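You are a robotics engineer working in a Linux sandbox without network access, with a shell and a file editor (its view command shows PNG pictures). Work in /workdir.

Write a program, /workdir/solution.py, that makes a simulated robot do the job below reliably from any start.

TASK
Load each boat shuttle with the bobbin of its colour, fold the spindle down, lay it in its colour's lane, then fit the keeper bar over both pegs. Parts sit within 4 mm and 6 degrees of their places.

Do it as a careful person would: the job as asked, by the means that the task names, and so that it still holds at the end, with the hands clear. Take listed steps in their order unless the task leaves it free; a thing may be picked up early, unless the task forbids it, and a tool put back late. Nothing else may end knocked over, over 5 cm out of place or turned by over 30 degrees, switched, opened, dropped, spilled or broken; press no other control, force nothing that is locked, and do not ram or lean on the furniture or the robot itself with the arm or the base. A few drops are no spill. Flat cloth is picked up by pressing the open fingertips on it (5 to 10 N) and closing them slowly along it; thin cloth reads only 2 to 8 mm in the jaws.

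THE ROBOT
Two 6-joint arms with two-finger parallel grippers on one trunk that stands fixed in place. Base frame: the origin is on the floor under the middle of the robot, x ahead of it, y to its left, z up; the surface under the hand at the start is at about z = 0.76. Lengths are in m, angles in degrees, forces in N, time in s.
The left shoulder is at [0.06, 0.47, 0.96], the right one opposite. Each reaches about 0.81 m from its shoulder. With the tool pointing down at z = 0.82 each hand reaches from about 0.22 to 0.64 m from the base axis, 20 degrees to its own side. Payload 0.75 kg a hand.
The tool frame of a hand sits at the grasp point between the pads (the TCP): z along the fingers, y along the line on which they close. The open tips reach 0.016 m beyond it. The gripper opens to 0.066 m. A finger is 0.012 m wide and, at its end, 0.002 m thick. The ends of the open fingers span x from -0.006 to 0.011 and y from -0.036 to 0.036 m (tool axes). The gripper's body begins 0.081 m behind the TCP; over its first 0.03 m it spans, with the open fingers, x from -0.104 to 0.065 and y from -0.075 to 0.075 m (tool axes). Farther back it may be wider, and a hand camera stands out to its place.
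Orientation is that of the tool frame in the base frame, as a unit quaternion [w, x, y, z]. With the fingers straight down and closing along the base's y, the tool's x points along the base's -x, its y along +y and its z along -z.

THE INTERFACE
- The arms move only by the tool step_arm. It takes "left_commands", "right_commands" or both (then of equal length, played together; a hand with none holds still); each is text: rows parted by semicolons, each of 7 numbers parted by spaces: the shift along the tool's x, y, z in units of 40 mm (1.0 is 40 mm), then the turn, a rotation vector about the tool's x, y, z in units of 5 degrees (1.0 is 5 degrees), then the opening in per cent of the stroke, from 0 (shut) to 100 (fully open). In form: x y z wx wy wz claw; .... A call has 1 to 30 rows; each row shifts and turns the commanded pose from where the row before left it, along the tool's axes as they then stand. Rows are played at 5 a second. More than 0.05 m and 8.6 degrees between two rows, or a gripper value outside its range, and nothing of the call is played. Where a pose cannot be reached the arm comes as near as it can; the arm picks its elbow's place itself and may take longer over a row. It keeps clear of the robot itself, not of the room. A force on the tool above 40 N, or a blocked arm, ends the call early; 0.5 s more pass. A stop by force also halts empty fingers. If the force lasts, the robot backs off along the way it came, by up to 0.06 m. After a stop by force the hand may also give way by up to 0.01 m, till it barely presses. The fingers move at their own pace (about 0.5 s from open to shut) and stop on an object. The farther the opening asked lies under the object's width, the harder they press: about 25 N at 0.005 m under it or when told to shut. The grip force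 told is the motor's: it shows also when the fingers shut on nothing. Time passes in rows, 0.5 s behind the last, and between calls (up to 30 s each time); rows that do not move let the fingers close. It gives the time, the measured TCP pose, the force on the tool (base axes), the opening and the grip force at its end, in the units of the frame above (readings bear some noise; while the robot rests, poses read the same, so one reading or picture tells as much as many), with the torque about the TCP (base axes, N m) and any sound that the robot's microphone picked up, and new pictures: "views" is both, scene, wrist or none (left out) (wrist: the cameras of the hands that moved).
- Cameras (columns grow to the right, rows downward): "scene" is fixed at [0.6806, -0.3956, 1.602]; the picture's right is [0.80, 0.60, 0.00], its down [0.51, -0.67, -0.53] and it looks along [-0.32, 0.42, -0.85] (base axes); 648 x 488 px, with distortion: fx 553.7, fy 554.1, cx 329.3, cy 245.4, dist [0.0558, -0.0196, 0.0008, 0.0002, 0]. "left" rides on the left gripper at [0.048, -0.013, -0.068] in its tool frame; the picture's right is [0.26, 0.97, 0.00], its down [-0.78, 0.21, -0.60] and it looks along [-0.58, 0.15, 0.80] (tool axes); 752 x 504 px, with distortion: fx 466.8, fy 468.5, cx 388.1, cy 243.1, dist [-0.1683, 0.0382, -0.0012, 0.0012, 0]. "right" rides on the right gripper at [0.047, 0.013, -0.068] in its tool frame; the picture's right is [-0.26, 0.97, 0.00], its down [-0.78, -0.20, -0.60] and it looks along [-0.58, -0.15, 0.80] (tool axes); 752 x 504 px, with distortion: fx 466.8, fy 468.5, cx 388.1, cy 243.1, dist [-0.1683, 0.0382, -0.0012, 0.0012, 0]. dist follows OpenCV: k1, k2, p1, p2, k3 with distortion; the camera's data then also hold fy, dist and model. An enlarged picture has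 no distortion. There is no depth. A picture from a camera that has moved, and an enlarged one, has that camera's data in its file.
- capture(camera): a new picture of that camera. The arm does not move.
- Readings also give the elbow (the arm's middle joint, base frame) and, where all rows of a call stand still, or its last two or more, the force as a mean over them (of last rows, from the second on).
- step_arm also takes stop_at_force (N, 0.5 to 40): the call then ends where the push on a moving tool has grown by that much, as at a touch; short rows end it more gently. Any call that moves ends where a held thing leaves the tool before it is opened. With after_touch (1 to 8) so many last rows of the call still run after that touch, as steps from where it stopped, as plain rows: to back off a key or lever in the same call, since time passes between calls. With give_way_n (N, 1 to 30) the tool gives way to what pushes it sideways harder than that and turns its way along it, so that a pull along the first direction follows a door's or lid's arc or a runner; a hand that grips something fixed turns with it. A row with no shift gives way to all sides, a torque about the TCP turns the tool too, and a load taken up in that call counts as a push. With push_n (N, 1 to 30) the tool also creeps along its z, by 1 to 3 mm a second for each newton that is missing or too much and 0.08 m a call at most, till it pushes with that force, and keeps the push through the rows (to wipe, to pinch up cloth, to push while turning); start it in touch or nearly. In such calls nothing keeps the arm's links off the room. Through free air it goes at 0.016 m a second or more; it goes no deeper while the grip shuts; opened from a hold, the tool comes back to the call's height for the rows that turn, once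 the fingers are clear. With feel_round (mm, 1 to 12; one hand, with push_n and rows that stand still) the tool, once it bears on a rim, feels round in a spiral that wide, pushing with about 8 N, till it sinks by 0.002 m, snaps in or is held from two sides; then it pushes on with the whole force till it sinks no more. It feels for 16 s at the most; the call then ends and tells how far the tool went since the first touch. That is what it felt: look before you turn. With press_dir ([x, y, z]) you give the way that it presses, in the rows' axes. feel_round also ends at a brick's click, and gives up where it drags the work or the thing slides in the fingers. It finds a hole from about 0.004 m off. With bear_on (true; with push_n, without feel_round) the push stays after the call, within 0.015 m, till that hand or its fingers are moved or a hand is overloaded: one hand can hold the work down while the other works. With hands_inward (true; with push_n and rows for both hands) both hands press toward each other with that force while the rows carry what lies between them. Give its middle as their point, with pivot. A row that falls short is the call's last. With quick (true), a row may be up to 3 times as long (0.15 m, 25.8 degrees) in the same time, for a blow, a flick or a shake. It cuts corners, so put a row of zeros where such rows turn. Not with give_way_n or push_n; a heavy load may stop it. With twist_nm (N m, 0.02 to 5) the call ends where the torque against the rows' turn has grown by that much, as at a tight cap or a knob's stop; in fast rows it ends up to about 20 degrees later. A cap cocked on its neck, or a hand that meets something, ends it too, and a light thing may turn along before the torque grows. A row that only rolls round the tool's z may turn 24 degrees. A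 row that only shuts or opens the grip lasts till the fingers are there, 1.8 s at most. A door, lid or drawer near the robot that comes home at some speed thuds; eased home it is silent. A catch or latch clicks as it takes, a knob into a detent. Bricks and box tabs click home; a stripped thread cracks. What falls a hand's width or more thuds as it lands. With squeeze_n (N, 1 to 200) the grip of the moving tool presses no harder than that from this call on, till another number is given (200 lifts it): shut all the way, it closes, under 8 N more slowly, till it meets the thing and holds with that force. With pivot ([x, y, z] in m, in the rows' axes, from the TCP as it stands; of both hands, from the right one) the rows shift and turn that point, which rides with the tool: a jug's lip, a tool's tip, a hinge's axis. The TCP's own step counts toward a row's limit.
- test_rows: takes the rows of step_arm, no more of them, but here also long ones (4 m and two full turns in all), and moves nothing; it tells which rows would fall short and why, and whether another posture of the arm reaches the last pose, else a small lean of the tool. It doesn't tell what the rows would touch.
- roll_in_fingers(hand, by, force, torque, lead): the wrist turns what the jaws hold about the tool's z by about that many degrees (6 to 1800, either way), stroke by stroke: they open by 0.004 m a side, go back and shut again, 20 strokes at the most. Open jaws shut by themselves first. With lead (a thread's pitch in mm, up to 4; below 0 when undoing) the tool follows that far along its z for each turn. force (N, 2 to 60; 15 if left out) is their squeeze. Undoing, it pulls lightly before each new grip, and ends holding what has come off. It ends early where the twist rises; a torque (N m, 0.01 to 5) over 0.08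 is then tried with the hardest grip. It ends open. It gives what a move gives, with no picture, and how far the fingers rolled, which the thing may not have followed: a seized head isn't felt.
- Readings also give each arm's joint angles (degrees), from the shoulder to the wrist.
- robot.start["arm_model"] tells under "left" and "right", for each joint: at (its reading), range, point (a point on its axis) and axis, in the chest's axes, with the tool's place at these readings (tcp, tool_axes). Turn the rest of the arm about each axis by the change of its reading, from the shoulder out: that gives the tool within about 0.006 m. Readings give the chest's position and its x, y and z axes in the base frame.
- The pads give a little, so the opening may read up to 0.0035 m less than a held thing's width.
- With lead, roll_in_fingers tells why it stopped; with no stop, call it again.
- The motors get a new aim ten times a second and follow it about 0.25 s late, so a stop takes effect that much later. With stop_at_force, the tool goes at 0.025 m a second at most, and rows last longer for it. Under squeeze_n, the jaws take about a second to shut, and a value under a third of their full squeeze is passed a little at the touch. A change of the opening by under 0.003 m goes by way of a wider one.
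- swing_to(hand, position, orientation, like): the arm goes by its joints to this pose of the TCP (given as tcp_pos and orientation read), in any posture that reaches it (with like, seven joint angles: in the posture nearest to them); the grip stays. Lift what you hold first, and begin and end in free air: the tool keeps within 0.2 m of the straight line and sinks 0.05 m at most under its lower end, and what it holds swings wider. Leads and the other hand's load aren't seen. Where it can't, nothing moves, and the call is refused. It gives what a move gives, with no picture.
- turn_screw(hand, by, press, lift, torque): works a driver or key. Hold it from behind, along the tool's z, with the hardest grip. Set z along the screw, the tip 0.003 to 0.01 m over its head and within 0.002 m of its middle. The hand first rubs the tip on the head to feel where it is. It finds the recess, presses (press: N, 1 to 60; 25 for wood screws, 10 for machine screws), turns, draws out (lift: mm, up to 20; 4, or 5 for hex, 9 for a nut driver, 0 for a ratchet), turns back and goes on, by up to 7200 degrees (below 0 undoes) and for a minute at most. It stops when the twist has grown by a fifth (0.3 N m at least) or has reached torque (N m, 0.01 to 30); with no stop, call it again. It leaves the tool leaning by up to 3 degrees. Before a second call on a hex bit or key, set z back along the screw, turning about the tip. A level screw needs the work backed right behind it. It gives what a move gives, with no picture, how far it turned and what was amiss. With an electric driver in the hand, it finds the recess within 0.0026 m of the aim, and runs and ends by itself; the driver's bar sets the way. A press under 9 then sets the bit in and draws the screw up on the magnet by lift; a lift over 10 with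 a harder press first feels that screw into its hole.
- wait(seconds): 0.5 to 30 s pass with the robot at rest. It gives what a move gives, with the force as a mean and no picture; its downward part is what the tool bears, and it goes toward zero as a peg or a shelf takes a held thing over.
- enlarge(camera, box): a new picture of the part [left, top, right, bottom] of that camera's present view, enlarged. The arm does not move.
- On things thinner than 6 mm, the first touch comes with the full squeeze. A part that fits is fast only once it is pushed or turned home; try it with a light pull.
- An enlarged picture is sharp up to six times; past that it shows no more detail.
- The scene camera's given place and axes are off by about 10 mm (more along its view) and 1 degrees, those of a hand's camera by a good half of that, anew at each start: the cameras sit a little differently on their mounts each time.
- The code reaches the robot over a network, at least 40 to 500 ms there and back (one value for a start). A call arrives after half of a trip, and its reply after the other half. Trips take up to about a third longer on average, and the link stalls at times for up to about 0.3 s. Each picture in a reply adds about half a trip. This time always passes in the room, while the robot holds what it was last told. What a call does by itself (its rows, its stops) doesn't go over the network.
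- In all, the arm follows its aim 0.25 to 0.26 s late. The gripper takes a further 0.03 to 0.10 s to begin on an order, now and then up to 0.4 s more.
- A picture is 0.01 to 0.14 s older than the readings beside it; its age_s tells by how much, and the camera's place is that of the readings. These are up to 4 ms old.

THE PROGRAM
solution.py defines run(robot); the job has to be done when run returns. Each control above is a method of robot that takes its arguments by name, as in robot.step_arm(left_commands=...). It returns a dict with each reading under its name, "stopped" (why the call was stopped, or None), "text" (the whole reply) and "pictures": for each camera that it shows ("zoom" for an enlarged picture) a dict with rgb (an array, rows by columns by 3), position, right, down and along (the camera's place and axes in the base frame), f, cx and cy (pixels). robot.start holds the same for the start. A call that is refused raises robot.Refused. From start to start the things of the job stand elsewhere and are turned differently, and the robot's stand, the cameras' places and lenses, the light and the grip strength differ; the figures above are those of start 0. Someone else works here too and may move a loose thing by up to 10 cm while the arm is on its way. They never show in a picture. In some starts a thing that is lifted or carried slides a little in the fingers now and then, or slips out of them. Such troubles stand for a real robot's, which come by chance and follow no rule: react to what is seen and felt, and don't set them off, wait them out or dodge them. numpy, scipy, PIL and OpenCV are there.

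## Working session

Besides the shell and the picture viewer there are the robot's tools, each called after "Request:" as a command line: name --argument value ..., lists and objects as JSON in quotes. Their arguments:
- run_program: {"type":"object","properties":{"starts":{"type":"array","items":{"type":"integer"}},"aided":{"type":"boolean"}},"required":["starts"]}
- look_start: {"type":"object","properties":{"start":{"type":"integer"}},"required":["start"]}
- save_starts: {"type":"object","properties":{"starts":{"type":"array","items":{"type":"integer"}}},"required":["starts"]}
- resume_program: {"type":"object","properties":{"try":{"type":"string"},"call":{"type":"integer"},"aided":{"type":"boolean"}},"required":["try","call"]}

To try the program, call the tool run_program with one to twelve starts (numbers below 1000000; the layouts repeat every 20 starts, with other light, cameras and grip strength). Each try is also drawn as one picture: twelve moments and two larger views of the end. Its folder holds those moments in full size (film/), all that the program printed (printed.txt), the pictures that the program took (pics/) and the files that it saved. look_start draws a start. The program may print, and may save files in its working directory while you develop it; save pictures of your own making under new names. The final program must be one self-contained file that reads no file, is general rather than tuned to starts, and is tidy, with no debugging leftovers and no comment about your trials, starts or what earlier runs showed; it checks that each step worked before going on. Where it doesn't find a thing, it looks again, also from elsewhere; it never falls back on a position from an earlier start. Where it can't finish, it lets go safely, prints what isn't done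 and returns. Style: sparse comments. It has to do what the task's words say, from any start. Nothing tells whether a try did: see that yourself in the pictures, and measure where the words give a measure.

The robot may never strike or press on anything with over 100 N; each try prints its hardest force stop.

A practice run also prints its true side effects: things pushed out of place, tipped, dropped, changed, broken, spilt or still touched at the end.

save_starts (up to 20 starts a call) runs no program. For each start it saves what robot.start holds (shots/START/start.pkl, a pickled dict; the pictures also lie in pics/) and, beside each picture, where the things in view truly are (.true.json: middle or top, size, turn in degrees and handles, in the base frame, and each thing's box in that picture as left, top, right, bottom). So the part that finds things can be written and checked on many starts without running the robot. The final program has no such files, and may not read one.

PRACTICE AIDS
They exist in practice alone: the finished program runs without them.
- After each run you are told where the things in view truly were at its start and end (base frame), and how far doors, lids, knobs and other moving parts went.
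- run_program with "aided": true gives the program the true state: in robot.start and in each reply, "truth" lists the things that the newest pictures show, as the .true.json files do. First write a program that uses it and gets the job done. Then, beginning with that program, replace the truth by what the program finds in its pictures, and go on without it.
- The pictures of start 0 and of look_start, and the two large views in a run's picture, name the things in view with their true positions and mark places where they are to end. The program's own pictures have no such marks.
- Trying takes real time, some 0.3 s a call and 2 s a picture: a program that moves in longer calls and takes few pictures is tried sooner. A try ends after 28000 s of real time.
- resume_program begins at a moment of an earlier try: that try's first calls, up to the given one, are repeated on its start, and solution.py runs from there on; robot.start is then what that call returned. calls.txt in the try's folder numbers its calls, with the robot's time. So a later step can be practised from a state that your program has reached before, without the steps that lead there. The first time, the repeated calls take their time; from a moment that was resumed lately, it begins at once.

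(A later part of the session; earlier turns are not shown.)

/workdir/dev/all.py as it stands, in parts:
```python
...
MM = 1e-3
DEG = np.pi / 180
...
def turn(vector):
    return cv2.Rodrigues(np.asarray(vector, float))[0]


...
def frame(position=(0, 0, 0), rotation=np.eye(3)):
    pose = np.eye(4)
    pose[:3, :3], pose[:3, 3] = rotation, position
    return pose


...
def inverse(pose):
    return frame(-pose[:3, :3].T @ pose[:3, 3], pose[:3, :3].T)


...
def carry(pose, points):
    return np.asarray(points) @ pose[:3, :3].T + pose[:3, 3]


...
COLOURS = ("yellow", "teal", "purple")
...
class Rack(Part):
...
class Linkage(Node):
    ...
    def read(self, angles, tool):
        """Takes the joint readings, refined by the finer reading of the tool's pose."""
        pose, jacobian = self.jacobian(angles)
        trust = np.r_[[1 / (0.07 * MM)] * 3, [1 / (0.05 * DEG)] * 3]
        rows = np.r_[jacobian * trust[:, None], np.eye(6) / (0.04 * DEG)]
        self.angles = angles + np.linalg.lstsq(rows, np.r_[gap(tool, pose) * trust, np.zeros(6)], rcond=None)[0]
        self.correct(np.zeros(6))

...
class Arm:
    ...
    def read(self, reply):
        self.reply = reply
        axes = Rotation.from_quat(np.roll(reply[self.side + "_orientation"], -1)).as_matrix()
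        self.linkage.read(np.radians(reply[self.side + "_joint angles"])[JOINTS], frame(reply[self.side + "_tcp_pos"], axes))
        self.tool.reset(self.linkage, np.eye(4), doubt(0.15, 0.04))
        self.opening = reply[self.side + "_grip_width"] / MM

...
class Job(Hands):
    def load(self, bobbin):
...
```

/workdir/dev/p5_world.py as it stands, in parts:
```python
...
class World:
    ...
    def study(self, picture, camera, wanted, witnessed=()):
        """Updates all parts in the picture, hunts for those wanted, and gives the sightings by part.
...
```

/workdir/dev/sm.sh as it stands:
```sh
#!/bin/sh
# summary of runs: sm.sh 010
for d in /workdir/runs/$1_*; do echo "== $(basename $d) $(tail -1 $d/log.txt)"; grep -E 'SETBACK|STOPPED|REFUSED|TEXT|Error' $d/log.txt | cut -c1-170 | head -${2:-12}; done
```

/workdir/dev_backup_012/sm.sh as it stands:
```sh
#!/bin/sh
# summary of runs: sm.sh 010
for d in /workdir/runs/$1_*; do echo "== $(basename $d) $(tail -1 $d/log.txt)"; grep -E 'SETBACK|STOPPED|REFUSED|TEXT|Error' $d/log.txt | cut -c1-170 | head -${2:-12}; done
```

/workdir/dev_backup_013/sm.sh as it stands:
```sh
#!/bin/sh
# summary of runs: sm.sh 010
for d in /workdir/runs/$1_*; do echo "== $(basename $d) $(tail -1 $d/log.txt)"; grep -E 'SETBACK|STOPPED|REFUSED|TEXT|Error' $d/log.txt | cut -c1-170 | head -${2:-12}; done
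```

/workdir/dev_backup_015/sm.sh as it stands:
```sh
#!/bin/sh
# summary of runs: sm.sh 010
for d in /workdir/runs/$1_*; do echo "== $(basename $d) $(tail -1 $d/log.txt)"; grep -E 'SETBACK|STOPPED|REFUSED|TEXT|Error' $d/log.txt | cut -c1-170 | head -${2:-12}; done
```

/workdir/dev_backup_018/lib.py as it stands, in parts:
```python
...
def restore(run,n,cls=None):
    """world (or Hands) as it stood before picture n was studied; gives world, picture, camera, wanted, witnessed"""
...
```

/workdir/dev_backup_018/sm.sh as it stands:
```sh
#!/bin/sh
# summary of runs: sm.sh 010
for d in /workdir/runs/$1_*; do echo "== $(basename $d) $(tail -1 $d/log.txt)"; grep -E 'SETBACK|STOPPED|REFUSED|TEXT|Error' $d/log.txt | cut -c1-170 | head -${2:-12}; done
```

Request:
run_program --starts '[78,79,80,81,82,83,84,85,86,87,88,89]' --aided true

```text
start 78: the program ran to its end; ended at 572 s after 312 calls; force stops 0; side effects: none; picture: runs/019_start78/film.png
truly, at the start (base frame, m): shuttle rack middle [0.399, 0.17, 0.789], turned -97.0 degrees; purple boat shuttle middle [0.413, 0.405, 0.773], turned -177.0 degrees; purple weft bobbin middle [0.471, -0.019, 0.814], turned -98.0 degrees; yellow boat shuttle middle [0.457, 0.473, 0.773], turned -3.0 degrees; yellow weft bobbin middle [0.352, -0.002, 0.814], turned -98.0 degrees; teal boat shuttle middle [0.382, 0.335, 0.773], turned 178.0 degrees; teal weft bobbin middle [0.412, -0.01, 0.814], turned -98.0 degrees; keeper bar middle [0.412, -0.115, 0.767], turned -25.0 degrees; peg board middle [0.412, -0.01, 0.778], turned -98.0 degrees; teal shuttle spindle middle [0.434, 0.333, 0.805], turned to 90.0 degrees (shut 0.0, open 90.0); purple shuttle spindle middle [0.465, 0.408, 0.805], turned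 to 90.0 degrees (shut 0.0, open 90.0)
truly, at the end (base frame, m): shuttle rack middle [0.399, 0.17, 0.789], turned -97.0 degrees; purple boat shuttle middle [0.404, 0.225, 0.783], turned 173.0 degrees; purple weft bobbin middle [0.403, 0.226, 0.785], turned 83.0 degrees; yellow boat shuttle middle [0.399, 0.171, 0.783], turned -7.0 degrees; yellow weft bobbin middle [0.402, 0.171, 0.785], turned 83.0 degrees; teal boat shuttle middle [0.392, 0.114, 0.783], turned 173.0 degrees; teal weft bobbin middle [0.39, 0.114, 0.785], turned 83.0 degrees; keeper bar middle [0.4, 0.169, 0.806], turned 83.0 degrees; taut yarn hank middle [0.626, -0.5, 0.813], turned -90.0 degrees
truly, parts that move: teal shuttle spindle turns from 0 (shut) to 90 (open) degrees: 90 at the start, -0 to 90 on the way, -0 at the end; purple shuttle spindle turns from 0 (shut) to 90 (open) degrees: 90 at the start, -0 to 90 on the way, -0 at the end; yellow shuttle spindle turns from 0 (shut) to 90 (open) degrees: 90 at the start, -0 to 90 on the way, -0 at the end; yarn scale tare button slides from 0 (shut) to 2 (open) mm: -0 at the start, -0 to -0 on the way, -0 at the end
Setback: the left arm stopped: stopped in row 9 (left hand): the held thing left the tool; the commanded pose is now the measured one
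All three shuttles are loaded and laid, and the bar is fitted.

start 79: the program ran to its end; ended at 681 s after 308 calls; force stops 0; side effects: none; picture: runs/019_start79/film.png
truly, at the start (base frame, m): shuttle rack middle [0.396, 0.064, 0.789], turned -95.0 degrees; purple boat shuttle middle [0.457, 0.287, 0.774], turned 0.0 degrees; purple weft bobbin middle [0.434, -0.126, 0.814], turned -103.0 degrees; yellow boat shuttle middle [0.522, 0.374, 0.773], turned -177.0 degrees; yellow weft bobbin middle [0.317, -0.098, 0.814], turned -103.0 degrees; teal boat shuttle middle [0.408, 0.23, 0.773], turned 180.0 degrees; teal weft bobbin middle [0.376, -0.112, 0.814], turned -103.0 degrees; keeper bar middle [0.409, -0.289, 0.767], turned -38.0 degrees; peg board middle [0.376, -0.112, 0.778], turned -103.0 degrees; purple shuttle spindle middle [0.405, 0.287, 0.806], turned to 90.0 degrees (shut 0.0, open 90.0); teal shuttle spindle middle [0.46, 0.23, 0.805], turned to 90.0 degrees (shut 0.0, open 90.0); yarn scale tare button middle [0.594, 0.155, 0.781], slid to -0.0 (shut 0.0, open 0.002)
truly, at the end (base frame, m): shuttle rack middle [0.396, 0.064, 0.789], turned -95.0 degrees; purple boat shuttle middle [0.401, 0.119, 0.783], turned 175.0 degrees; purple weft bobbin middle [0.399, 0.119, 0.785], turned 95.0 degrees; yellow boat shuttle middle [0.398, 0.064, 0.783], turned -5.0 degrees; yellow weft bobbin middle [0.4, 0.064, 0.785], turned 85.0 degrees; teal boat shuttle middle [0.392, 0.009, 0.783], turned 175.0 degrees; teal weft bobbin middle [0.39, 0.009, 0.785], turned -95.0 degrees; keeper bar middle [0.397, 0.064, 0.806], turned 85.0 degrees; taut yarn hank middle [0.626, -0.6, 0.813], turned -90.0 degrees
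truly, parts that move: purple shuttle spindle turns from 0 (shut) to 90 (open) degrees: 90 at the start, -0 to 90 on the way, -0 at the end; teal shuttle spindle turns from 0 (shut) to 90 (open) degrees: 90 at the start, -0 to 90 on the way, -0 at the end; yarn scale tare button slides from 0 (shut) to 2 (open) mm: -0 at the start, -0 to -0 on the way, -0 at the end; yellow shuttle spindle turns from 0 (shut) to 90 (open) degrees: 90 at the start, -0 to 90 on the way, -0 at the end
All three shuttles are loaded and laid, and the bar is fitted.

start 80: the program ran to its end; ended at 660 s after 296 calls; force stops 0; side effects: none; picture: runs/019_start80/film.png
truly, at the start (base frame, m): shuttle rack middle [0.405, 0.104, 0.789], turned -89.0 degrees; purple boat shuttle middle [0.414, 0.349, 0.773], turned -175.0 degrees; purple weft bobbin middle [0.468, -0.06, 0.814], turned -90.0 degrees; yellow boat shuttle middle [0.419, 0.411, 0.773], turned 179.0 degrees; yellow weft bobbin middle [0.348, -0.06, 0.814], turned -90.0 degrees; teal boat shuttle middle [0.423, 0.25, 0.773], turned 179.0 degrees; teal weft bobbin middle [0.408, -0.06, 0.814], turned -90.0 degrees; keeper bar middle [0.41, -0.236, 0.767], turned -87.0 degrees; teal shuttle spindle middle [0.475, 0.25, 0.805], turned to 90.0 degrees (shut 0.0, open 90.0); purple shuttle spindle middle [0.466, 0.353, 0.805], turned to 90.0 degrees (shut 0.0, open 90.0); yarn scale tare button middle [0.594, 0.205, 0.781], slid to -0.0 (shut 0.0, open 0.002); yellow shuttle spindle middle [0.471, 0.41, 0.805], turned to 90.0 degrees (shut 0.0, open 90.0); peg board middle [0.408, -0.06, 0.778], turned -90.0 degrees; yarn scale middle [0.68, 0.26, 0.771], turned -90.0 degrees
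truly, at the end (base frame, m): shuttle rack middle [0.405, 0.104, 0.789], turned -89.0 degrees; purple boat shuttle middle [0.404, 0.159, 0.783], turned -179.0 degrees; purple weft bobbin middle [0.402, 0.159, 0.785], turned 91.0 degrees; yellow boat shuttle middle [0.404, 0.103, 0.783], turned -179.0 degrees; yellow weft bobbin middle [0.402, 0.103, 0.785], turned -89.0 degrees; teal boat shuttle middle [0.406, 0.048, 0.783], turned 1.0 degrees; teal weft bobbin middle [0.408, 0.049, 0.785], turned 91.0 degrees; keeper bar middle [0.405, 0.104, 0.806], turned -89.0 degrees; purple shuttle spindle middle [0.427, 0.16, 0.786], turned to -0.0 degrees (shut 0.0, open 90.0); taut yarn hank middle [0.626, -0.55, 0.813], turned -90.0 degrees
truly, parts that move: teal shuttle spindle turns from 0 (shut) to 90 (open) degrees: 90 at the start, -0 to 90 on the way, -0 at the end; purple shuttle spindle turns from 0 (shut) to 90 (open) degrees: 90 at the start, -0 to 90 on the way, -0 at the end; yarn scale tare button slides from 0 (shut) to 2 (open) mm: -0 at the start, -0 to -0 on the way, -0 at the end; yellow shuttle spindle turns from 0 (shut) to 90 (open) degrees: 90 at the start, -0 to 90 on the way, -0 at the end
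All three shuttles are loaded and laid, and the bar is fitted.

start 81: the program ran to its end; ended at 594 s after 317 calls; force stops 0; side effects: none; picture: runs/019_start81/film.png
truly, at the start (base frame, m): shuttle rack middle [0.434, 0.131, 0.791], turned 175.0 degrees; purple boat shuttle middle [0.375, 0.341, 0.773], turned -176.0 degrees; purple weft bobbin middle [0.476, -0.106, 0.814], turned -98.0 degrees; yellow boat shuttle middle [0.385, 0.409, 0.773], turned -176.0 degrees; yellow weft bobbin middle [0.357, -0.091, 0.814], turned -98.0 degrees; teal boat shuttle middle [0.408, 0.28, 0.773], turned 180.0 degrees; teal weft bobbin middle [0.416, -0.099, 0.814], turned -98.0 degrees; keeper bar middle [0.389, -0.205, 0.767], turned 20.0 degrees; teal shuttle spindle middle [0.46, 0.28, 0.805], turned to 90.0 degrees (shut 0.0, open 90.0); purple shuttle spindle middle [0.426, 0.345, 0.805], turned to 90.0 degrees (shut 0.0, open 90.0); peg board middle [0.416, -0.099, 0.778], turned -98.0 degrees; yellow shuttle spindle middle [0.437, 0.412, 0.805], turned to 90.0 degrees (shut 0.0, open 90.0); yarn scale tare button middle [0.594, 0.205, 0.781], slid to -0.0 (shut 0.0, open 0.002); yarn scale middle [0.68, 0.26, 0.771], turned -90.0 degrees
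truly, at the end (base frame, m): shuttle rack middle [0.436, 0.129, 0.791], turned 175.0 degrees; purple boat shuttle middle [0.491, 0.123, 0.785], turned -94.0 degrees; purple weft bobbin middle [0.491, 0.121, 0.787], turned 176.0 degrees; yellow boat shuttle middle [0.435, 0.128, 0.784], turned -95.0 degrees; yellow weft bobbin middle [0.435, 0.126, 0.786], turned -5.0 degrees; teal boat shuttle middle [0.38, 0.133, 0.784], turned 85.0 degrees; teal weft bobbin middle [0.38, 0.135, 0.786], turned 175.0 degrees; keeper bar middle [0.435, 0.129, 0.807], turned -4.0 degrees; taut yarn hank middle [0.626, -0.55, 0.813], turned -90.0 degrees; yellow shuttle spindle middle [0.437, 0.151, 0.787], turned to -0.0 degrees (shut 0.0, open 90.0)
truly, parts that move: teal shuttle spindle turns from 0 (shut) to 90 (open) degrees: 90 at the start, -0 to 90 on the way, -0 at the end; purple shuttle spindle turns from 0 (shut) to 90 (open) degrees: 90 at the start, -0 to 90 on the way, -0 at the end; yellow shuttle spindle turns from 0 (shut) to 90 (open) degrees: 90 at the start, -0 to 90 on the way, -0 at the end; yarn scale tare button slides from 0 (shut) to 2 (open) mm: -0 at the start, -0 to -0 on the way, -0 at the end
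Setback: the purple bobbin does not slide on
All three shuttles are loaded and laid, and the bar is fitted.

start 82: the program ran to its end; ended at 517 s after 299 calls; force stops 0; side effects: none; picture: runs/019_start82/film.png
truly, at the start (base frame, m): shuttle rack middle [0.448, 0.117, 0.789], turned -87.0 degrees; purple boat shuttle middle [0.453, 0.339, 0.773], turned 179.0 degrees; purple weft bobbin middle [0.494, -0.078, 0.814], turned -101.0 degrees; yellow boat shuttle middle [0.482, 0.427, 0.773], turned -179.0 degrees; yellow weft bobbin middle [0.376, -0.055, 0.814], turned -101.0 degrees; teal boat shuttle middle [0.429, 0.277, 0.773], turned -180.0 degrees; teal weft bobbin middle [0.435, -0.066, 0.814], turned -101.0 degrees; keeper bar middle [0.46, -0.235, 0.767], turned -50.0 degrees; teal shuttle spindle middle [0.481, 0.277, 0.805], turned to 90.0 degrees (shut 0.0, open 90.0); peg board middle [0.435, -0.066, 0.778], turned -101.0 degrees; purple shuttle spindle middle [0.505, 0.339, 0.805], turned to 90.0 degrees (shut 0.0, open 90.0); yarn scale tare button middle [0.644, 0.205, 0.781], slid to -0.0 (shut 0.0, open 0.002); yellow shuttle spindle middle [0.534, 0.428, 0.805], turned to 90.0 degrees (shut 0.0, open 90.0)
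truly, at the end (base frame, m): shuttle rack middle [0.449, 0.116, 0.789], turned -87.0 degrees; purple boat shuttle middle [0.444, 0.171, 0.783], turned -177.0 degrees; purple weft bobbin middle [0.442, 0.171, 0.785], turned 98.0 degrees; yellow boat shuttle middle [0.447, 0.115, 0.783], turned -177.0 degrees; yellow weft bobbin middle [0.445, 0.115, 0.785], turned -87.0 degrees; teal boat shuttle middle [0.451, 0.059, 0.783], turned -177.0 degrees; teal weft bobbin middle [0.449, 0.059, 0.785], turned -87.0 degrees; keeper bar middle [0.448, 0.116, 0.806], turned 93.0 degrees; purple shuttle spindle middle [0.467, 0.172, 0.786], turned to -0.0 degrees (shut 0.0, open 90.0)
truly, parts that move: teal shuttle spindle turns from 0 (shut) to 90 (open) degrees: 90 at the start, -0 to 90 on the way, -0 at the end; purple shuttle spindle turns from 0 (shut) to 90 (open) degrees: 90 at the start, -0 to 90 on the way, -0 at the end; yarn scale tare button slides from 0 (shut) to 2 (open) mm: -0 at the start, -0 to -0 on the way, -0 at the end; yellow shuttle spindle turns from 0 (shut) to 90 (open) degrees: 90 at the start, -0 to 90 on the way, -0 at the end
All three shuttles are loaded and laid, and the bar is fitted.

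start 83: the program ran to its end; ended at 523 s after 302 calls; force stops 0; side effects: none; picture: runs/019_start83/film.png
truly, at the start (base frame, m): shuttle rack middle [0.402, 0.108, 0.789], turned 92.0 degrees; purple boat shuttle middle [0.382, 0.342, 0.773], turned 180.0 degrees; purple weft bobbin middle [0.444, -0.071, 0.814], turned -85.0 degrees; yellow boat shuttle middle [0.382, 0.43, 0.773], turned -178.0 degrees; yellow weft bobbin middle [0.325, -0.081, 0.814], turned -85.0 degrees; teal boat shuttle middle [0.396, 0.268, 0.773], turned 173.0 degrees; teal weft bobbin middle [0.385, -0.076, 0.814], turned -85.0 degrees; keeper bar middle [0.441, -0.238, 0.767], turned 129.0 degrees; peg board middle [0.385, -0.076, 0.778], turned -85.0 degrees; teal shuttle spindle middle [0.448, 0.261, 0.805], turned to 90.0 degrees (shut 0.0, open 90.0); purple shuttle spindle middle [0.434, 0.342, 0.805], turned to 90.0 degrees (shut 0.0, open 90.0)
truly, at the end (base frame, m): shuttle rack middle [0.402, 0.108, 0.789], turned 92.0 degrees; purple boat shuttle middle [0.402, 0.052, 0.783], turned -178.0 degrees; purple weft bobbin middle [0.4, 0.052, 0.785], turned -88.0 degrees; yellow boat shuttle middle [0.4, 0.107, 0.783], turned -178.0 degrees; yellow weft bobbin middle [0.398, 0.107, 0.785], turned 92.0 degrees; teal boat shuttle middle [0.398, 0.163, 0.783], turned -178.0 degrees; teal weft bobbin middle [0.397, 0.163, 0.785], turned -88.0 degrees; keeper bar middle [0.402, 0.109, 0.806], turned -88.0 degrees; teal shuttle spindle middle [0.421, 0.164, 0.786], turned to -0.0 degrees (shut 0.0, open 90.0); taut yarn hank middle [0.626, -0.55, 0.813], turned -90.0 degrees
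truly, parts that move: teal shuttle spindle turns from 0 (shut) to 90 (open) degrees: 90 at the start, -0 to 90 on the way, -0 at the end; purple shuttle spindle turns from 0 (shut) to 90 (open) degrees: 90 at the start, -0 to 90 on the way, -0 at the end; yellow shuttle spindle turns from 0 (shut) to 90 (open) degrees: 90 at the start, -0 to 90 on the way, -0 at the end; yarn scale tare button slides from 0 (shut) to 2 (open) mm: -0 at the start, -0 to -0 on the way, -0 at the end
All three shuttles are loaded and laid, and the bar is fitted.

start 84: the program ran to its end; ended at 529 s after 297 calls; force stops 0; side effects: none; picture: runs/019_start84/film.png
truly, at the start (base frame, m): shuttle rack middle [0.384, 0.099, 0.789], turned -88.0 degrees; purple boat shuttle middle [0.414, 0.345, 0.773], turned -178.0 degrees; purple weft bobbin middle [0.432, -0.073, 0.814], turned -92.0 degrees; yellow boat shuttle middle [0.404, 0.428, 0.773], turned 176.0 degrees; yellow weft bobbin middle [0.312, -0.07, 0.814], turned -92.0 degrees; teal boat shuttle middle [0.398, 0.277, 0.773], turned 178.0 degrees; teal weft bobbin middle [0.372, -0.072, 0.814], turned -92.0 degrees; keeper bar middle [0.409, -0.21, 0.767], turned -157.0 degrees; teal shuttle spindle middle [0.45, 0.275, 0.805], turned to 90.0 degrees (shut 0.0, open 90.0); purple shuttle spindle middle [0.466, 0.347, 0.805], turned to 90.0 degrees (shut 0.0, open 90.0); yarn scale tare button middle [0.594, 0.205, 0.781], slid to -0.0 (shut 0.0, open 0.002); yellow shuttle spindle middle [0.456, 0.424, 0.805], turned to 90.0 degrees (shut 0.0, open 90.0); peg board middle [0.372, -0.072, 0.778], turned -92.0 degrees; yarn scale middle [0.68, 0.26, 0.771], turned -90.0 degrees
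truly, at the end (base frame, m): shuttle rack middle [0.384, 0.099, 0.789], turned -88.0 degrees; purple boat shuttle middle [0.381, 0.155, 0.783], turned -178.0 degrees; purple weft bobbin middle [0.379, 0.154, 0.785], turned -88.0 degrees; yellow boat shuttle middle [0.383, 0.099, 0.783], turned -178.0 degrees; yellow weft bobbin middle [0.381, 0.1, 0.785], turned -88.0 degrees; teal boat shuttle middle [0.385, 0.042, 0.783], turned -178.0 degrees; teal weft bobbin middle [0.384, 0.042, 0.785], turned -90.0 degrees; keeper bar middle [0.384, 0.1, 0.806], turned -88.0 degrees; taut yarn hank middle [0.626, -0.55, 0.813], turned -90.0 degrees; purple shuttle spindle middle [0.404, 0.155, 0.786], turned to -0.0 degrees (shut 0.0, open 90.0)
truly, parts that move: teal shuttle spindle turns from 0 (shut) to 90 (open) degrees: 90 at the start, -0 to 90 on the way, -0 at the end; purple shuttle spindle turns from 0 (shut) to 90 (open) degrees: 90 at the start, -0 to 90 on the way, -0 at the end; yarn scale tare button slides from 0 (shut) to 2 (open) mm: -0 at the start, -0 to -0 on the way, -0 at the end; yellow shuttle spindle turns from 0 (shut) to 90 (open) degrees: 90 at the start, -0 to 90 on the way, -0 at the end
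All three shuttles are loaded and laid, and the bar is fitted.

start 85: the program ran to its end; ended at 688 s after 315 calls; force stops 0; side effects: none; picture: runs/019_start85/film.png
truly, at the start (base frame, m): shuttle rack middle [0.358, 0.115, 0.789], turned -90.0 degrees; purple boat shuttle middle [0.343, 0.351, 0.773], turned 177.0 degrees; purple weft bobbin middle [0.422, -0.047, 0.814], turned -74.0 degrees; yellow boat shuttle middle [0.386, 0.427, 0.773], turned 3.0 degrees; yellow weft bobbin middle [0.306, -0.079, 0.814], turned -74.0 degrees; teal boat shuttle middle [0.35, 0.273, 0.773], turned -173.0 degrees; teal weft bobbin middle [0.364, -0.063, 0.814], turned -74.0 degrees; keeper bar middle [0.352, -0.212, 0.767], turned 143.0 degrees; teal shuttle spindle middle [0.402, 0.28, 0.805], turned to 90.0 degrees (shut 0.0, open 90.0); purple shuttle spindle middle [0.395, 0.348, 0.805], turned to 90.0 degrees (shut 0.0, open 90.0); yarn scale tare button middle [0.544, 0.205, 0.781], slid to -0.0 (shut 0.0, open 0.002); yellow shuttle spindle middle [0.335, 0.424, 0.805], turned to 90.0 degrees (shut 0.0, open 90.0); yarn scale middle [0.63, 0.26, 0.771], turned -90.0 degrees; peg board middle [0.364, -0.063, 0.778], turned -74.0 degrees; marker pen middle [0.8, 0.23, 0.771], turned -80.0 degrees
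truly, at the end (base frame, m): shuttle rack middle [0.358, 0.115, 0.789], turned -90.0 degrees; purple boat shuttle middle [0.357, 0.171, 0.783], turned -180.0 degrees; purple weft bobbin middle [0.356, 0.171, 0.785], turned -90.0 degrees; yellow boat shuttle middle [0.359, 0.115, 0.783], turned 0.0 degrees; yellow weft bobbin middle [0.361, 0.115, 0.785], turned -90.0 degrees; teal boat shuttle middle [0.358, 0.059, 0.783], turned -180.0 degrees; teal weft bobbin middle [0.356, 0.059, 0.785], turned -90.0 degrees; keeper bar middle [0.359, 0.115, 0.806], turned -90.0 degrees; purple shuttle spindle middle [0.38, 0.171, 0.786], turned to -0.0 degrees (shut 0.0, open 90.0); yellow shuttle spindle middle [0.336, 0.115, 0.786], turned to -0.0 degrees (shut 0.0, open 90.0)
truly, parts that move: teal shuttle spindle turns from 0 (shut) to 90 (open) degrees: 90 at the start, -0 to 90 on the way, -0 at the end; purple shuttle spindle turns from 0 (shut) to 90 (open) degrees: 90 at the start, -0 to 90 on the way, -0 at the end; yarn scale tare button slides from 0 (shut) to 2 (open) mm: -0 at the start, -0 to -0 on the way, -0 at the end; yellow shuttle spindle turns from 0 (shut) to 90 (open) degrees: 90 at the start, -0 to 90 on the way, -0 at the end
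Setback: the left arm stopped: stopped in row 8 (left hand): the held thing left the tool; the commanded pose is now the measured one
All three shuttles are loaded and laid, and the bar is fitted.

start 86: the program ran to its end; ended at 538 s after 309 calls; force stops 0; side effects: none; picture: runs/019_start86/film.png
truly, at the start (base frame, m): shuttle rack middle [0.362, 0.083, 0.789], turned 178.0 degrees; purple boat shuttle middle [0.324, 0.301, 0.773], turned 175.0 degrees; purple weft bobbin middle [0.432, -0.092, 0.814], turned -87.0 degrees; yellow boat shuttle middle [0.354, 0.38, 0.773], turned 177.0 degrees; yellow weft bobbin middle [0.312, -0.098, 0.814], turned -87.0 degrees; teal boat shuttle middle [0.358, 0.23, 0.773], turned 180.0 degrees; teal weft bobbin middle [0.372, -0.095, 0.814], turned -87.0 degrees; keeper bar middle [0.376, -0.277, 0.767], turned -38.0 degrees; teal shuttle spindle middle [0.41, 0.23, 0.805], turned to 90.0 degrees (shut 0.0, open 90.0); purple shuttle spindle middle [0.376, 0.296, 0.805], turned to 90.0 degrees (shut 0.0, open 90.0); peg board middle [0.372, -0.095, 0.778], turned -87.0 degrees; yellow shuttle spindle middle [0.406, 0.378, 0.805], turned to 90.0 degrees (shut 0.0, open 90.0); yarn scale tare button middle [0.544, 0.155, 0.781], slid to -0.0 (shut 0.0, open 0.002); yarn scale middle [0.63, 0.21, 0.771], turned -90.0 degrees
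truly, at the end (base frame, m): shuttle rack middle [0.359, 0.085, 0.789], turned 177.0 degrees; purple boat shuttle middle [0.415, 0.081, 0.783], turned 87.0 degrees; purple weft bobbin middle [0.415, 0.083, 0.785], turned 178.0 degrees; yellow boat shuttle middle [0.36, 0.085, 0.783], turned 88.0 degrees; yellow weft bobbin middle [0.36, 0.087, 0.785], turned 178.0 degrees; teal boat shuttle middle [0.304, 0.087, 0.783], turned 88.0 degrees; teal weft bobbin middle [0.304, 0.089, 0.785], turned 178.0 degrees; keeper bar middle [0.36, 0.084, 0.806], turned 178.0 degrees; taut yarn hank middle [0.576, -0.6, 0.813], turned -90.0 degrees
truly, parts that move: teal shuttle spindle turns from 0 (shut) to 90 (open) degrees: 90 at the start, -0 to 90 on the way, -0 at the end; purple shuttle spindle turns from 0 (shut) to 90 (open) degrees: 90 at the start, -0 to 90 on the way, -0 at the end; yellow shuttle spindle turns from 0 (shut) to 90 (open) degrees: 90 at the start, -0 to 90 on the way, -0 at the end; yarn scale tare button slides from 0 (shut) to 2 (open) mm: -0 at the start, -0 to -0 on the way, -0 at the end
All three shuttles are loaded and laid, and the bar is fitted.

start 87: the program ran to its end; ended at 643 s after 294 calls; force stops 0; side effects: none; picture: runs/019_start87/film.png
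truly, at the start (base frame, m): shuttle rack middle [0.403, 0.133, 0.789], turned -91.0 degrees; purple boat shuttle middle [0.408, 0.346, 0.773], turned 180.0 degrees; purple weft bobbin middle [0.444, -0.06, 0.814], turned -89.0 degrees; yellow boat shuttle middle [0.365, 0.418, 0.773], turned 8.0 degrees; yellow weft bobbin middle [0.324, -0.062, 0.814], turned -89.0 degrees; teal boat shuttle middle [0.397, 0.287, 0.773], turned 176.0 degrees; teal weft bobbin middle [0.384, -0.061, 0.814], turned -89.0 degrees; keeper bar middle [0.457, -0.216, 0.768], turned -152.0 degrees; teal shuttle spindle middle [0.449, 0.283, 0.805], turned to 90.0 degrees (shut 0.0, open 90.0); peg board middle [0.384, -0.061, 0.778], turned -89.0 degrees; purple shuttle spindle middle [0.46, 0.346, 0.805], turned to 90.0 degrees (shut 0.0, open 90.0); yellow shuttle spindle middle [0.313, 0.411, 0.805], turned to 90.0 degrees (shut 0.0, open 90.0); yarn scale tare button middle [0.591, 0.213, 0.781], slid to -0.0 (shut 0.0, open 0.002)
truly, at the end (base frame, m): shuttle rack middle [0.403, 0.132, 0.789], turned -91.0 degrees; purple boat shuttle middle [0.402, 0.188, 0.783], turned 179.0 degrees; purple weft bobbin middle [0.4, 0.187, 0.785], turned -90.0 degrees; yellow boat shuttle middle [0.404, 0.133, 0.783], turned -1.0 degrees; yellow weft bobbin middle [0.407, 0.132, 0.785], turned 89.0 degrees; teal boat shuttle middle [0.401, 0.076, 0.783], turned 179.0 degrees; teal weft bobbin middle [0.4, 0.075, 0.785], turned -91.0 degrees; keeper bar middle [0.402, 0.133, 0.806], turned 89.0 degrees; purple shuttle spindle middle [0.425, 0.187, 0.786], turned to -0.0 degrees (shut 0.0, open 90.0); taut yarn hank middle [0.626, -0.55, 0.813], turned -90.0 degrees; yellow shuttle spindle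 middle [0.381, 0.133, 0.786], turned to -0.0 degrees (shut 0.0, open 90.0)
truly, parts that move: teal shuttle spindle turns from 0 (shut) to 90 (open) degrees: 90 at the start, -0 to 90 on the way, -0 at the end; purple shuttle spindle turns from 0 (shut) to 90 (open) degrees: 90 at the start, -0 to 90 on the way, -0 at the end; yellow shuttle spindle turns from 0 (shut) to 90 (open) degrees: 90 at the start, -0 to 90 on the way, -0 at the end; yarn scale tare button slides from 0 (shut) to 2 (open) mm: -0 at the start, -0 to -0 on the way, -0 at the end
All three shuttles are loaded and laid, and the bar is fitted.

start 88: the program ran to its end; ended at 528 s after 300 calls; force stops 0; side effects: none; picture: runs/019_start88/film.png
truly, at the start (base frame, m): shuttle rack middle [0.408, 0.101, 0.789], turned -93.0 degrees; purple boat shuttle middle [0.406, 0.368, 0.773], turned 174.0 degrees; purple weft bobbin middle [0.458, -0.079, 0.814], turned -95.0 degrees; yellow boat shuttle middle [0.407, 0.434, 0.773], turned 179.0 degrees; yellow weft bobbin middle [0.338, -0.068, 0.814], turned -95.0 degrees; teal boat shuttle middle [0.417, 0.279, 0.773], turned -169.0 degrees; teal weft bobbin middle [0.398, -0.074, 0.814], turned -95.0 degrees; keeper bar middle [0.384, -0.209, 0.767], turned -27.0 degrees; teal shuttle spindle middle [0.468, 0.289, 0.805], turned to 90.0 degrees (shut 0.0, open 90.0); purple shuttle spindle middle [0.458, 0.363, 0.805], turned to 90.0 degrees (shut 0.0, open 90.0); yarn scale tare button middle [0.594, 0.205, 0.781], slid to -0.0 (shut 0.0, open 0.002); peg board middle [0.398, -0.074, 0.778], turned -95.0 degrees; yellow shuttle spindle middle [0.459, 0.433, 0.805], turned to 90.0 degrees (shut 0.0, open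 90.0); yarn scale middle [0.68, 0.26, 0.771], turned -90.0 degrees
truly, at the end (base frame, m): shuttle rack middle [0.408, 0.099, 0.789], turned -93.0 degrees; purple boat shuttle middle [0.412, 0.156, 0.783], turned -3.0 degrees; purple weft bobbin middle [0.414, 0.156, 0.785], turned 87.0 degrees; yellow boat shuttle middle [0.41, 0.1, 0.783], turned -2.0 degrees; yellow weft bobbin middle [0.412, 0.1, 0.785], turned 88.0 degrees; teal boat shuttle middle [0.405, 0.043, 0.783], turned 177.0 degrees; teal weft bobbin middle [0.403, 0.044, 0.785], turned -93.0 degrees; keeper bar middle [0.409, 0.1, 0.806], turned -93.0 degrees; purple shuttle spindle middle [0.389, 0.157, 0.786], turned to -0.0 degrees (shut 0.0, open 90.0); taut yarn hank middle [0.626, -0.55, 0.813], turned -90.0 degrees
truly, parts that move: teal shuttle spindle turns from 0 (shut) to 90 (open) degrees: 90 at the start, -0 to 90 on the way, -0 at the end; purple shuttle spindle turns from 0 (shut) to 90 (open) degrees: 90 at the start, -0 to 90 on the way, -0 at the end; yarn scale tare button slides from 0 (shut) to 2 (open) mm: -0 at the start, -0 to -0 on the way, -0 at the end; yellow shuttle spindle turns from 0 (shut) to 90 (open) degrees: 90 at the start, -0 to 90 on the way, -0 at the end
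All three shuttles are loaded and laid, and the bar is fitted.

start 89: the program ran to its end; ended at 547 s after 325 calls; force stops 0; side effects: none; picture: runs/019_start89/film.png
truly, at the start (base frame, m): shuttle rack middle [0.411, 0.104, 0.789], turned -90.0 degrees; purple boat shuttle middle [0.404, 0.346, 0.773], turned -175.0 degrees; purple weft bobbin middle [0.482, -0.052, 0.814], turned -75.0 degrees; yellow boat shuttle middle [0.406, 0.421, 0.773], turned 178.0 degrees; yellow weft bobbin middle [0.366, -0.082, 0.814], turned -75.0 degrees; teal boat shuttle middle [0.396, 0.271, 0.773], turned -170.0 degrees; teal weft bobbin middle [0.424, -0.067, 0.814], turned -75.0 degrees; keeper bar middle [0.385, -0.23, 0.767], turned -23.0 degrees; peg board middle [0.424, -0.067, 0.778], turned -75.0 degrees; teal shuttle spindle middle [0.447, 0.28, 0.805], turned to 90.0 degrees (shut 0.0, open 90.0); purple shuttle spindle middle [0.455, 0.35, 0.805], turned to 90.0 degrees (shut 0.0, open 90.0); yarn scale tare button middle [0.594, 0.205, 0.781], slid to -0.0 (shut 0.0, open 0.002); yellow shuttle spindle middle [0.458, 0.419, 0.805], turned to 90.0 degrees (shut 0.0, open 90.0); yarn scale middle [0.68, 0.26, 0.771], turned -90.0 degrees
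truly, at the end (base frame, m): shuttle rack middle [0.411, 0.103, 0.789], turned -90.0 degrees; purple boat shuttle middle [0.411, 0.158, 0.783], turned 180.0 degrees; purple weft bobbin middle [0.409, 0.159, 0.785], turned -90.0 degrees; yellow boat shuttle middle [0.41, 0.102, 0.783], turned -180.0 degrees; yellow weft bobbin middle [0.408, 0.102, 0.785], turned -90.0 degrees; teal boat shuttle middle [0.41, 0.046, 0.783], turned -180.0 degrees; teal weft bobbin middle [0.408, 0.046, 0.785], turned -91.0 degrees; keeper bar middle [0.411, 0.103, 0.806], turned -90.0 degrees; taut yarn hank middle [0.626, -0.55, 0.813], turned -90.0 degrees; purple shuttle spindle middle [0.433, 0.158, 0.786], turned to -0.0 degrees (shut 0.0, open 90.0)
truly, parts that move: teal shuttle spindle turns from 0 (shut) to 90 (open) degrees: 90 at the start, -0 to 90 on the way, -0 at the end; purple shuttle spindle turns from 0 (shut) to 90 (open) degrees: 90 at the start, -0 to 90 on the way, -0 at the end; yarn scale tare button slides from 0 (shut) to 2 (open) mm: -0 at the start, -0 to -0 on the way, -0 at the end; yellow shuttle spindle turns from 0 (shut) to 90 (open) degrees: 90 at the start, -0 to 90 on the way, -0 at the end
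All three shuttles are loaded and laid, and the bar is fitted.
```

```bash
cd /workdir; dev/sm.sh 019; for s in 78 85; do grep -B4 -A8 'STOPPED' runs/019_start$s/log.txt | cut -c1-200; echo; done; grep -B12 -A22 'SETBACK' runs/019_start81/log.txt | cut -c1-200
```

```text
== 019_start78 312   566 END cpu 155 pics 154
272   493 STOPPED stopped in row 9 (left hand): the held thing left the tool; the commanded pose is now the measured one
272   493 SETBACK fit_bar the left arm stopped: stopped in row 9 (left hand): the held thing left the tool; the commanded pose is now the measured one
== 019_start79 308   676 END cpu 142 pics 147
== 019_start80 296   655 END cpu 156 pics 150
== 019_start81 317   591 END cpu 139 pics 158
148   272 SETBACK load the purple bobbin does not slide on
== 019_start82 299   515 END cpu 150 pics 148
== 019_start83 302   520 END cpu 158 pics 150
== 019_start84 297   526 END cpu 158 pics 149
== 019_start85 315   684 END cpu 172 pics 160
181   402 STOPPED stopped in row 8 (left hand): the held thing left the tool; the commanded pose is now the measured one
181   402 SETBACK lay the left arm stopped: stopped in row 8 (left hand): the held thing left the tool; the commanded pose is now the measured one
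== 019_start86 309   535 END cpu 143 pics 148
== 019_start87 294   640 END cpu 144 pics 148
== 019_start88 300   527 END cpu 141 pics 149
== 019_start89 325   544 END cpu 170 pics 161
267   485   pic left ba[49/49 x3 0.6mm 0.1d]
268   487   settle 1 [-0.66 -0.44 -0.39]
269   488   grip (0,) -> 18.7 32.5 tilt 28 q [  66.   63.   45.  -21.   52. -131.]
271   490   pic left ba[39/39 x0 0.2mm 0.3d]
272   493 STOPPED stopped in row 9 (left hand): the held thing left the tool; the commanded pose is now the measured one
272   493 SETBACK fit_bar the left arm stopped: stopped in row 9 (left hand): the held thing left the tool; the commanded pose is now the measured one
272   493 recover
276   504   pic scene ra[182/204 x12 1.1mm 0.1d] yesh[126/126 x11 1.0mm 1.1d] tesh[106/126 x11 0.8mm 2.1d] push[122/126 x15 1.1mm 1.1d] tebo[27/36 x9 0.8mm 0.2d] pubo[28/38 x2 0.4mm 0.1d] ba[113/136 x
276   504 fit_bar bar
277   504   pic scene ra[174/204 x0 0.2mm 0.0d]
278   504   pic scene ba[126/136 x11 2.5mm 0.5d]
278   504 pick left bar rack
281   518   pic scene ba[128/136 x1 0.3mm 0.2d]

177   393   pic left tesh[109/119 x2 0.4mm 0.0d]
177   393   settle 0 [-0.2  -0.22 -0.07]
178   395   grip (0,) -> 35.1 23.7 tilt 0 q [ 37.  19. 124.  -0.  39.  43.]
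180   398   pic left tesh[106/115 x1 0.6mm 0.3d]
181   402 STOPPED stopped in row 8 (left hand): the held thing left the tool; the commanded pose is now the measured one
181   402 SETBACK lay the left arm stopped: stopped in row 8 (left hand): the held thing left the tool; the commanded pose is now the measured one
181   402 recover
184   407   pic scene ra[385/411 x9 0.7mm 0.1d] yesh[111/126 x14 2.2mm 1.2d] tesh[104/125 x0NEW 2.1mm 3.5d] push[102/126 x15 1.9mm 0.3d] yebo[24/30 x21 1.6mm 0.3d] tebo[27/34 x5 7.2mm 0.4d] pubo[24/30
184   407 lay teal shuttle
185   407   pic scene ra[376/411 x0 0.8mm 0.0d]
185   407 pick left teal shuttle rack
187   418   pic scene tesh[122/124 x3 2.6mm 0.5d]
188   421   pic left tesh[83/84 x23 11.6mm 1.5d]

131   240   pic scene pubo[81/81 x0 0.8mm 0.1d]
132   242   pic left pubo[48/49 x2 1.5mm 0.4d]
134   245   pic left pubo[44/47 x12 1.2mm 0.4d]
134   245   settle 0 [ 0.73 -0.27 -1.36]
135   247   grip (0,) -> 19.6 22.2 tilt 40 q [53. 60. 44.  5. 37. -8.]
137   250   pic left pubo[24/35 x0 0.9mm 0.6d]
140   262   pic scene push[91/96 x0 0.1mm 0.1d] pubo[71/73 x1 0.6mm 0.5d]
141   264   pic left pubo[24/34 x14 1.4mm 0.9d] hid:push
143   266   pic scene push[90/94 x0 0.1mm 0.1d] pubo[73/73 x4 0.6mm 0.2d]
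144   268   pic left pubo[26/35 x1 0.5mm 0.6d] hid:push
147   271   settle 3 [ 0.69  0.09 -0.87]
148   272 depth 7 [[ 4.25 -2.09  6.48]] [-6.5, 3.6, 6.1]
148   272 SETBACK load the purple bobbin does not slide on
148   272 recover
152   283   pic scene ra[381/397 x8 0.8mm 0.2d] yesh[126/126 x11 0.7mm 0.0d] tesh[127/127 x15 0.8mm 0.1d] push[125/126 x8 0.6mm 0.0d] yebo[75/79 x6 0.6mm 0.2d] tebo[68/79 x8 0.5mm 0.2d] pubo[49/56 x9 
152   283 load purple bobbin
153   283   pic scene push[126/126 x1 0.2mm 0.1d]
154   283   pic scene push[126/126 x1 0.2mm 0.1d] pusp[41/48 x0 0.5mm 0.2d]
156   295   pic left push[66/66 x1 0.2mm 0.3d] pusp[41/48 x0 0.0mm 0.1d]
156   295 gauged 0.046629276576326
157   295   pic scene push[126/126 x1 0.2mm 0.1d]
160   313   pic scene push[97/102 x0 0.1mm 0.1d] pubo[69/70 x6 0.6mm 0.1d]
161   316   pic left pubo[25/34 x2 0.3mm 0.3d] hid:push
163   317   pic scene push[89/93 x1 0.1mm 0.1d] pubo[70/73 x3 0.6mm 0.1d]
164   320   pic left pubo[26/35 x1 0.5mm 0.7d] hid:push
166   322   settle 2 [ 0.87 -0.45 -1.17]
167   324 depth 7 [[ 1.   -0.76  0.07]] [-6.1, 5.1, 0.4]
168   325 depth 25 [[-0.01  0.11  0.12]] [0.9, -0.7, 2.0]
169   327 depth 55 [[-0.23 -0.75  0.33]] [1.5, 0.2, 3.3]
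170   328 depth 84 [[-0.07 -1.27 -0.21]] [0.9, -0.5, 2.9]
171   328   pic scene push[91/92 x1!939 2.7mm 2.3d] pubo[67/68 x1 0.1mm 0.1d]
172   332   grip (29,) -> 28.9 0.0 tilt 40 q [ 36.  30.  98. -35.  78. 135.]
174   333   pic scene push[97/98 x0 0.1mm 0.1d] pubo[83/85 x1 1.7mm 1.2d]
174   333 seat [ 0.13 -0.08 14.11] 1.2740861290686265
174   333 fold purple spindle
```

```bash
cd /workdir/dev; ls ../runs/019_start81; python3 - <<'E'
import pickle
rec=pickle.load(open('/workdir/runs/019_start81/rec.pkl','rb'))
for t in rec[-3][2]['truth'][:12]: print(t)
E
cat > t22.py <<'E'
# true end errors from the last truths
from lib import *
rows=[]
for d in sorted(glob.glob('/workdir/runs/'+sys.argv[1])):
    if not os.path.exists(d+'/rec.pkl') or 'All three' not in open(d+'/printed.txt').read(): continue
    rec=pickle.load(open(d+'/rec.pkl','rb')); T={}
    for r in rec[-12:]:
        for t in r[2].get('truth') or []: T[t['name']]=t
    P=lambda t:frame([*t['centre'][:2],np.mean(t['foot_top_z'])],turn(Z*t['yaw']*DEG))
    try:
        rack=P(T['shuttle rack']); b=[];s=[]
        for c in COLOURS:
            sh=P(T[c+' boat shuttle']); b.append(carry(inverse(sh),P(T[c+' weft bobbin'])[:3,3])[0]/MM-2)
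            q=carry(inverse(rack),sh[:3,3])/MM; s.append(np.hypot(q[0]-Rack.lanes[c],q[1]))
        q=carry(inverse(rack),P(T['keeper bar'])[:3,3])/MM
    except KeyError as e: print(d,'no',e); continue
    rows.append([*b,*s,np.hypot(*q[:2])])
    if max(np.abs(b))>1.5 or max(s)>2.5: print(os.path.basename(d),np.array(rows[-1]))
rows=np.array(rows); print(len(rows),rows.mean(0),rows.max(0))
E
python3 t22.py '01[1-9]_*'
```

```text
calls.txt
film
film.png
log.txt
ov
pics
printed.txt
rec.pkl
snaps.pkl
solution.py
{'name': 'shuttle rack', 'centre': [0.436, 0.129, 0.791], 'size': [0.22, 0.208, 0.059], 'yaw': 175.0, 'tilt': 1, 'foot_top_z': [0.76, 0.821]}
{'name': 'purple boat shuttle', 'centre': [0.491, 0.123, 0.785], 'size': [0.19, 0.036, 0.026], 'yaw': -94.0, 'tilt': 1, 'foot_top_z': [0.772, 0.798]}
{'name': 'purple weft bobbin', 'centre': [0.491, 0.121, 0.787], 'size': [0.021, 0.021, 0.084], 'yaw': 176.0, 'tilt': 90, 'foot_top_z': [0.772, 0.801]}
{'name': 'yellow boat shuttle', 'centre': [0.435, 0.128, 0.784], 'size': [0.19, 0.036, 0.026], 'yaw': -95.0, 'tilt': 1, 'foot_top_z': [0.771, 0.797]}
{'name': 'yellow weft bobbin', 'centre': [0.435, 0.126, 0.786], 'size': [0.021, 0.021, 0.084], 'yaw': -5.0, 'tilt': 90, 'foot_top_z': [0.772, 0.8]}
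{'name': 'teal boat shuttle', 'centre': [0.38, 0.133, 0.784], 'size': [0.19, 0.036, 0.026], 'yaw': 85.0, 'tilt': 1, 'foot_top_z': [0.77, 0.797]}
{'name': 'teal weft bobbin', 'centre': [0.38, 0.135, 0.786], 'size': [0.021, 0.021, 0.084], 'yaw': 175.0, 'tilt': 90, 'foot_top_z': [0.772, 0.799]}
{'name': 'keeper bar', 'centre': [0.435, 0.129, 0.807], 'size': [0.22, 0.02, 0.014], 'yaw': -4.0, 'tilt': 1, 'foot_top_z': [0.799, 0.815]}
{'name': 'taut yarn hank', 'centre': [0.626, -0.55, 0.813], 'size': [0.55, 0.046, 0.046], 'yaw': -90.0, 'tilt': 0, 'foot_top_z': [0.79, 0.836]}
{'name': 'yellow shuttle spindle', 'centre': [0.437, 0.151, 0.787], 'moves': 'turns', 'axis': [-1.0, 0.08, -0.01], 'pivot': [0.439, 0.18, 0.787], 'now': -0.0, 'shut_open': [0.0, 90.0]}
016_start43 [ 2.   -0.   -1.    1.41  1.42  1.41  1.41]
016_start53 [-0.01  3.08  0.11  1.    0.61  1.78  1.  ]
016_start54 [ 1.96 -0.   -0.    1.    0.06  2.18  1.  ]
016_start56 [-0.    2.06  1.05  1.41  0.93  0.93  1.  ]
017_start65 [1.   0.   6.   1.41 1.41 1.41 1.  ]
018_start74 [-0.    1.    3.    1.    1.42  0.98  1.  ]
77 [0.22 0.04 0.1  1.11 1.13 1.27 0.8 ] [2.   3.08 6.   2.24 2.29 2.27 1.41]
```

```bash
cd /workdir/dev; cat ../runs/01[6-9]_*/log.txt | grep ' folded ' | tr -d '[]' | awk '{print $4,$7}' | python3 -c "
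import sys,numpy as np
a=np.loadtxt(sys.stdin); print(len(a),a.mean(0),a.std(0),np.percentile(a,[0,1,5,50,95,99,100],axis=0).T)"
cat > t23.py <<'E'
# estimated slide of the bobbins at the end
from lib import *
for d in sorted(glob.glob('/workdir/runs/'+sys.argv[1])):
    if not os.path.exists(d+'/snaps.pkl') or 'All three' not in open(d+'/printed.txt').read(): continue
    run=os.path.basename(d); n=max(pickle.load(open(d+'/snaps.pkl','rb'))); w,pic,cam,wanted,wit=restore(run,n); w.study(pic,cam,wanted,wit)
    v=np.array([b.local[2,3]/MM-12 for b in w.bobbins.values()])
    if np.abs(v).max()>1.2: print(run,v)
E
python3 t23.py '01[6-9]_*'
```

```text
127 [90.32491501 12.25598425] [0.69849515 0.43534629] [[88.03604395 89.09012706 89.6240771  90.29361051 90.70932022 93.18413059
  95.11563617]
 [10.97       11.2352     11.388      12.26       12.941      13.3758
  14.1       ]]
016_start43 [5.43 0.71 0.19]
016_start53 [-0.05  2.71  0.24]
016_start54 [2.22 0.27 0.14]
017_start65 [0.35 0.05 5.51]
018_start74 [0.06 0.58 3.09]
019_start78 [ 1.52 -0.02 -0.06]
```

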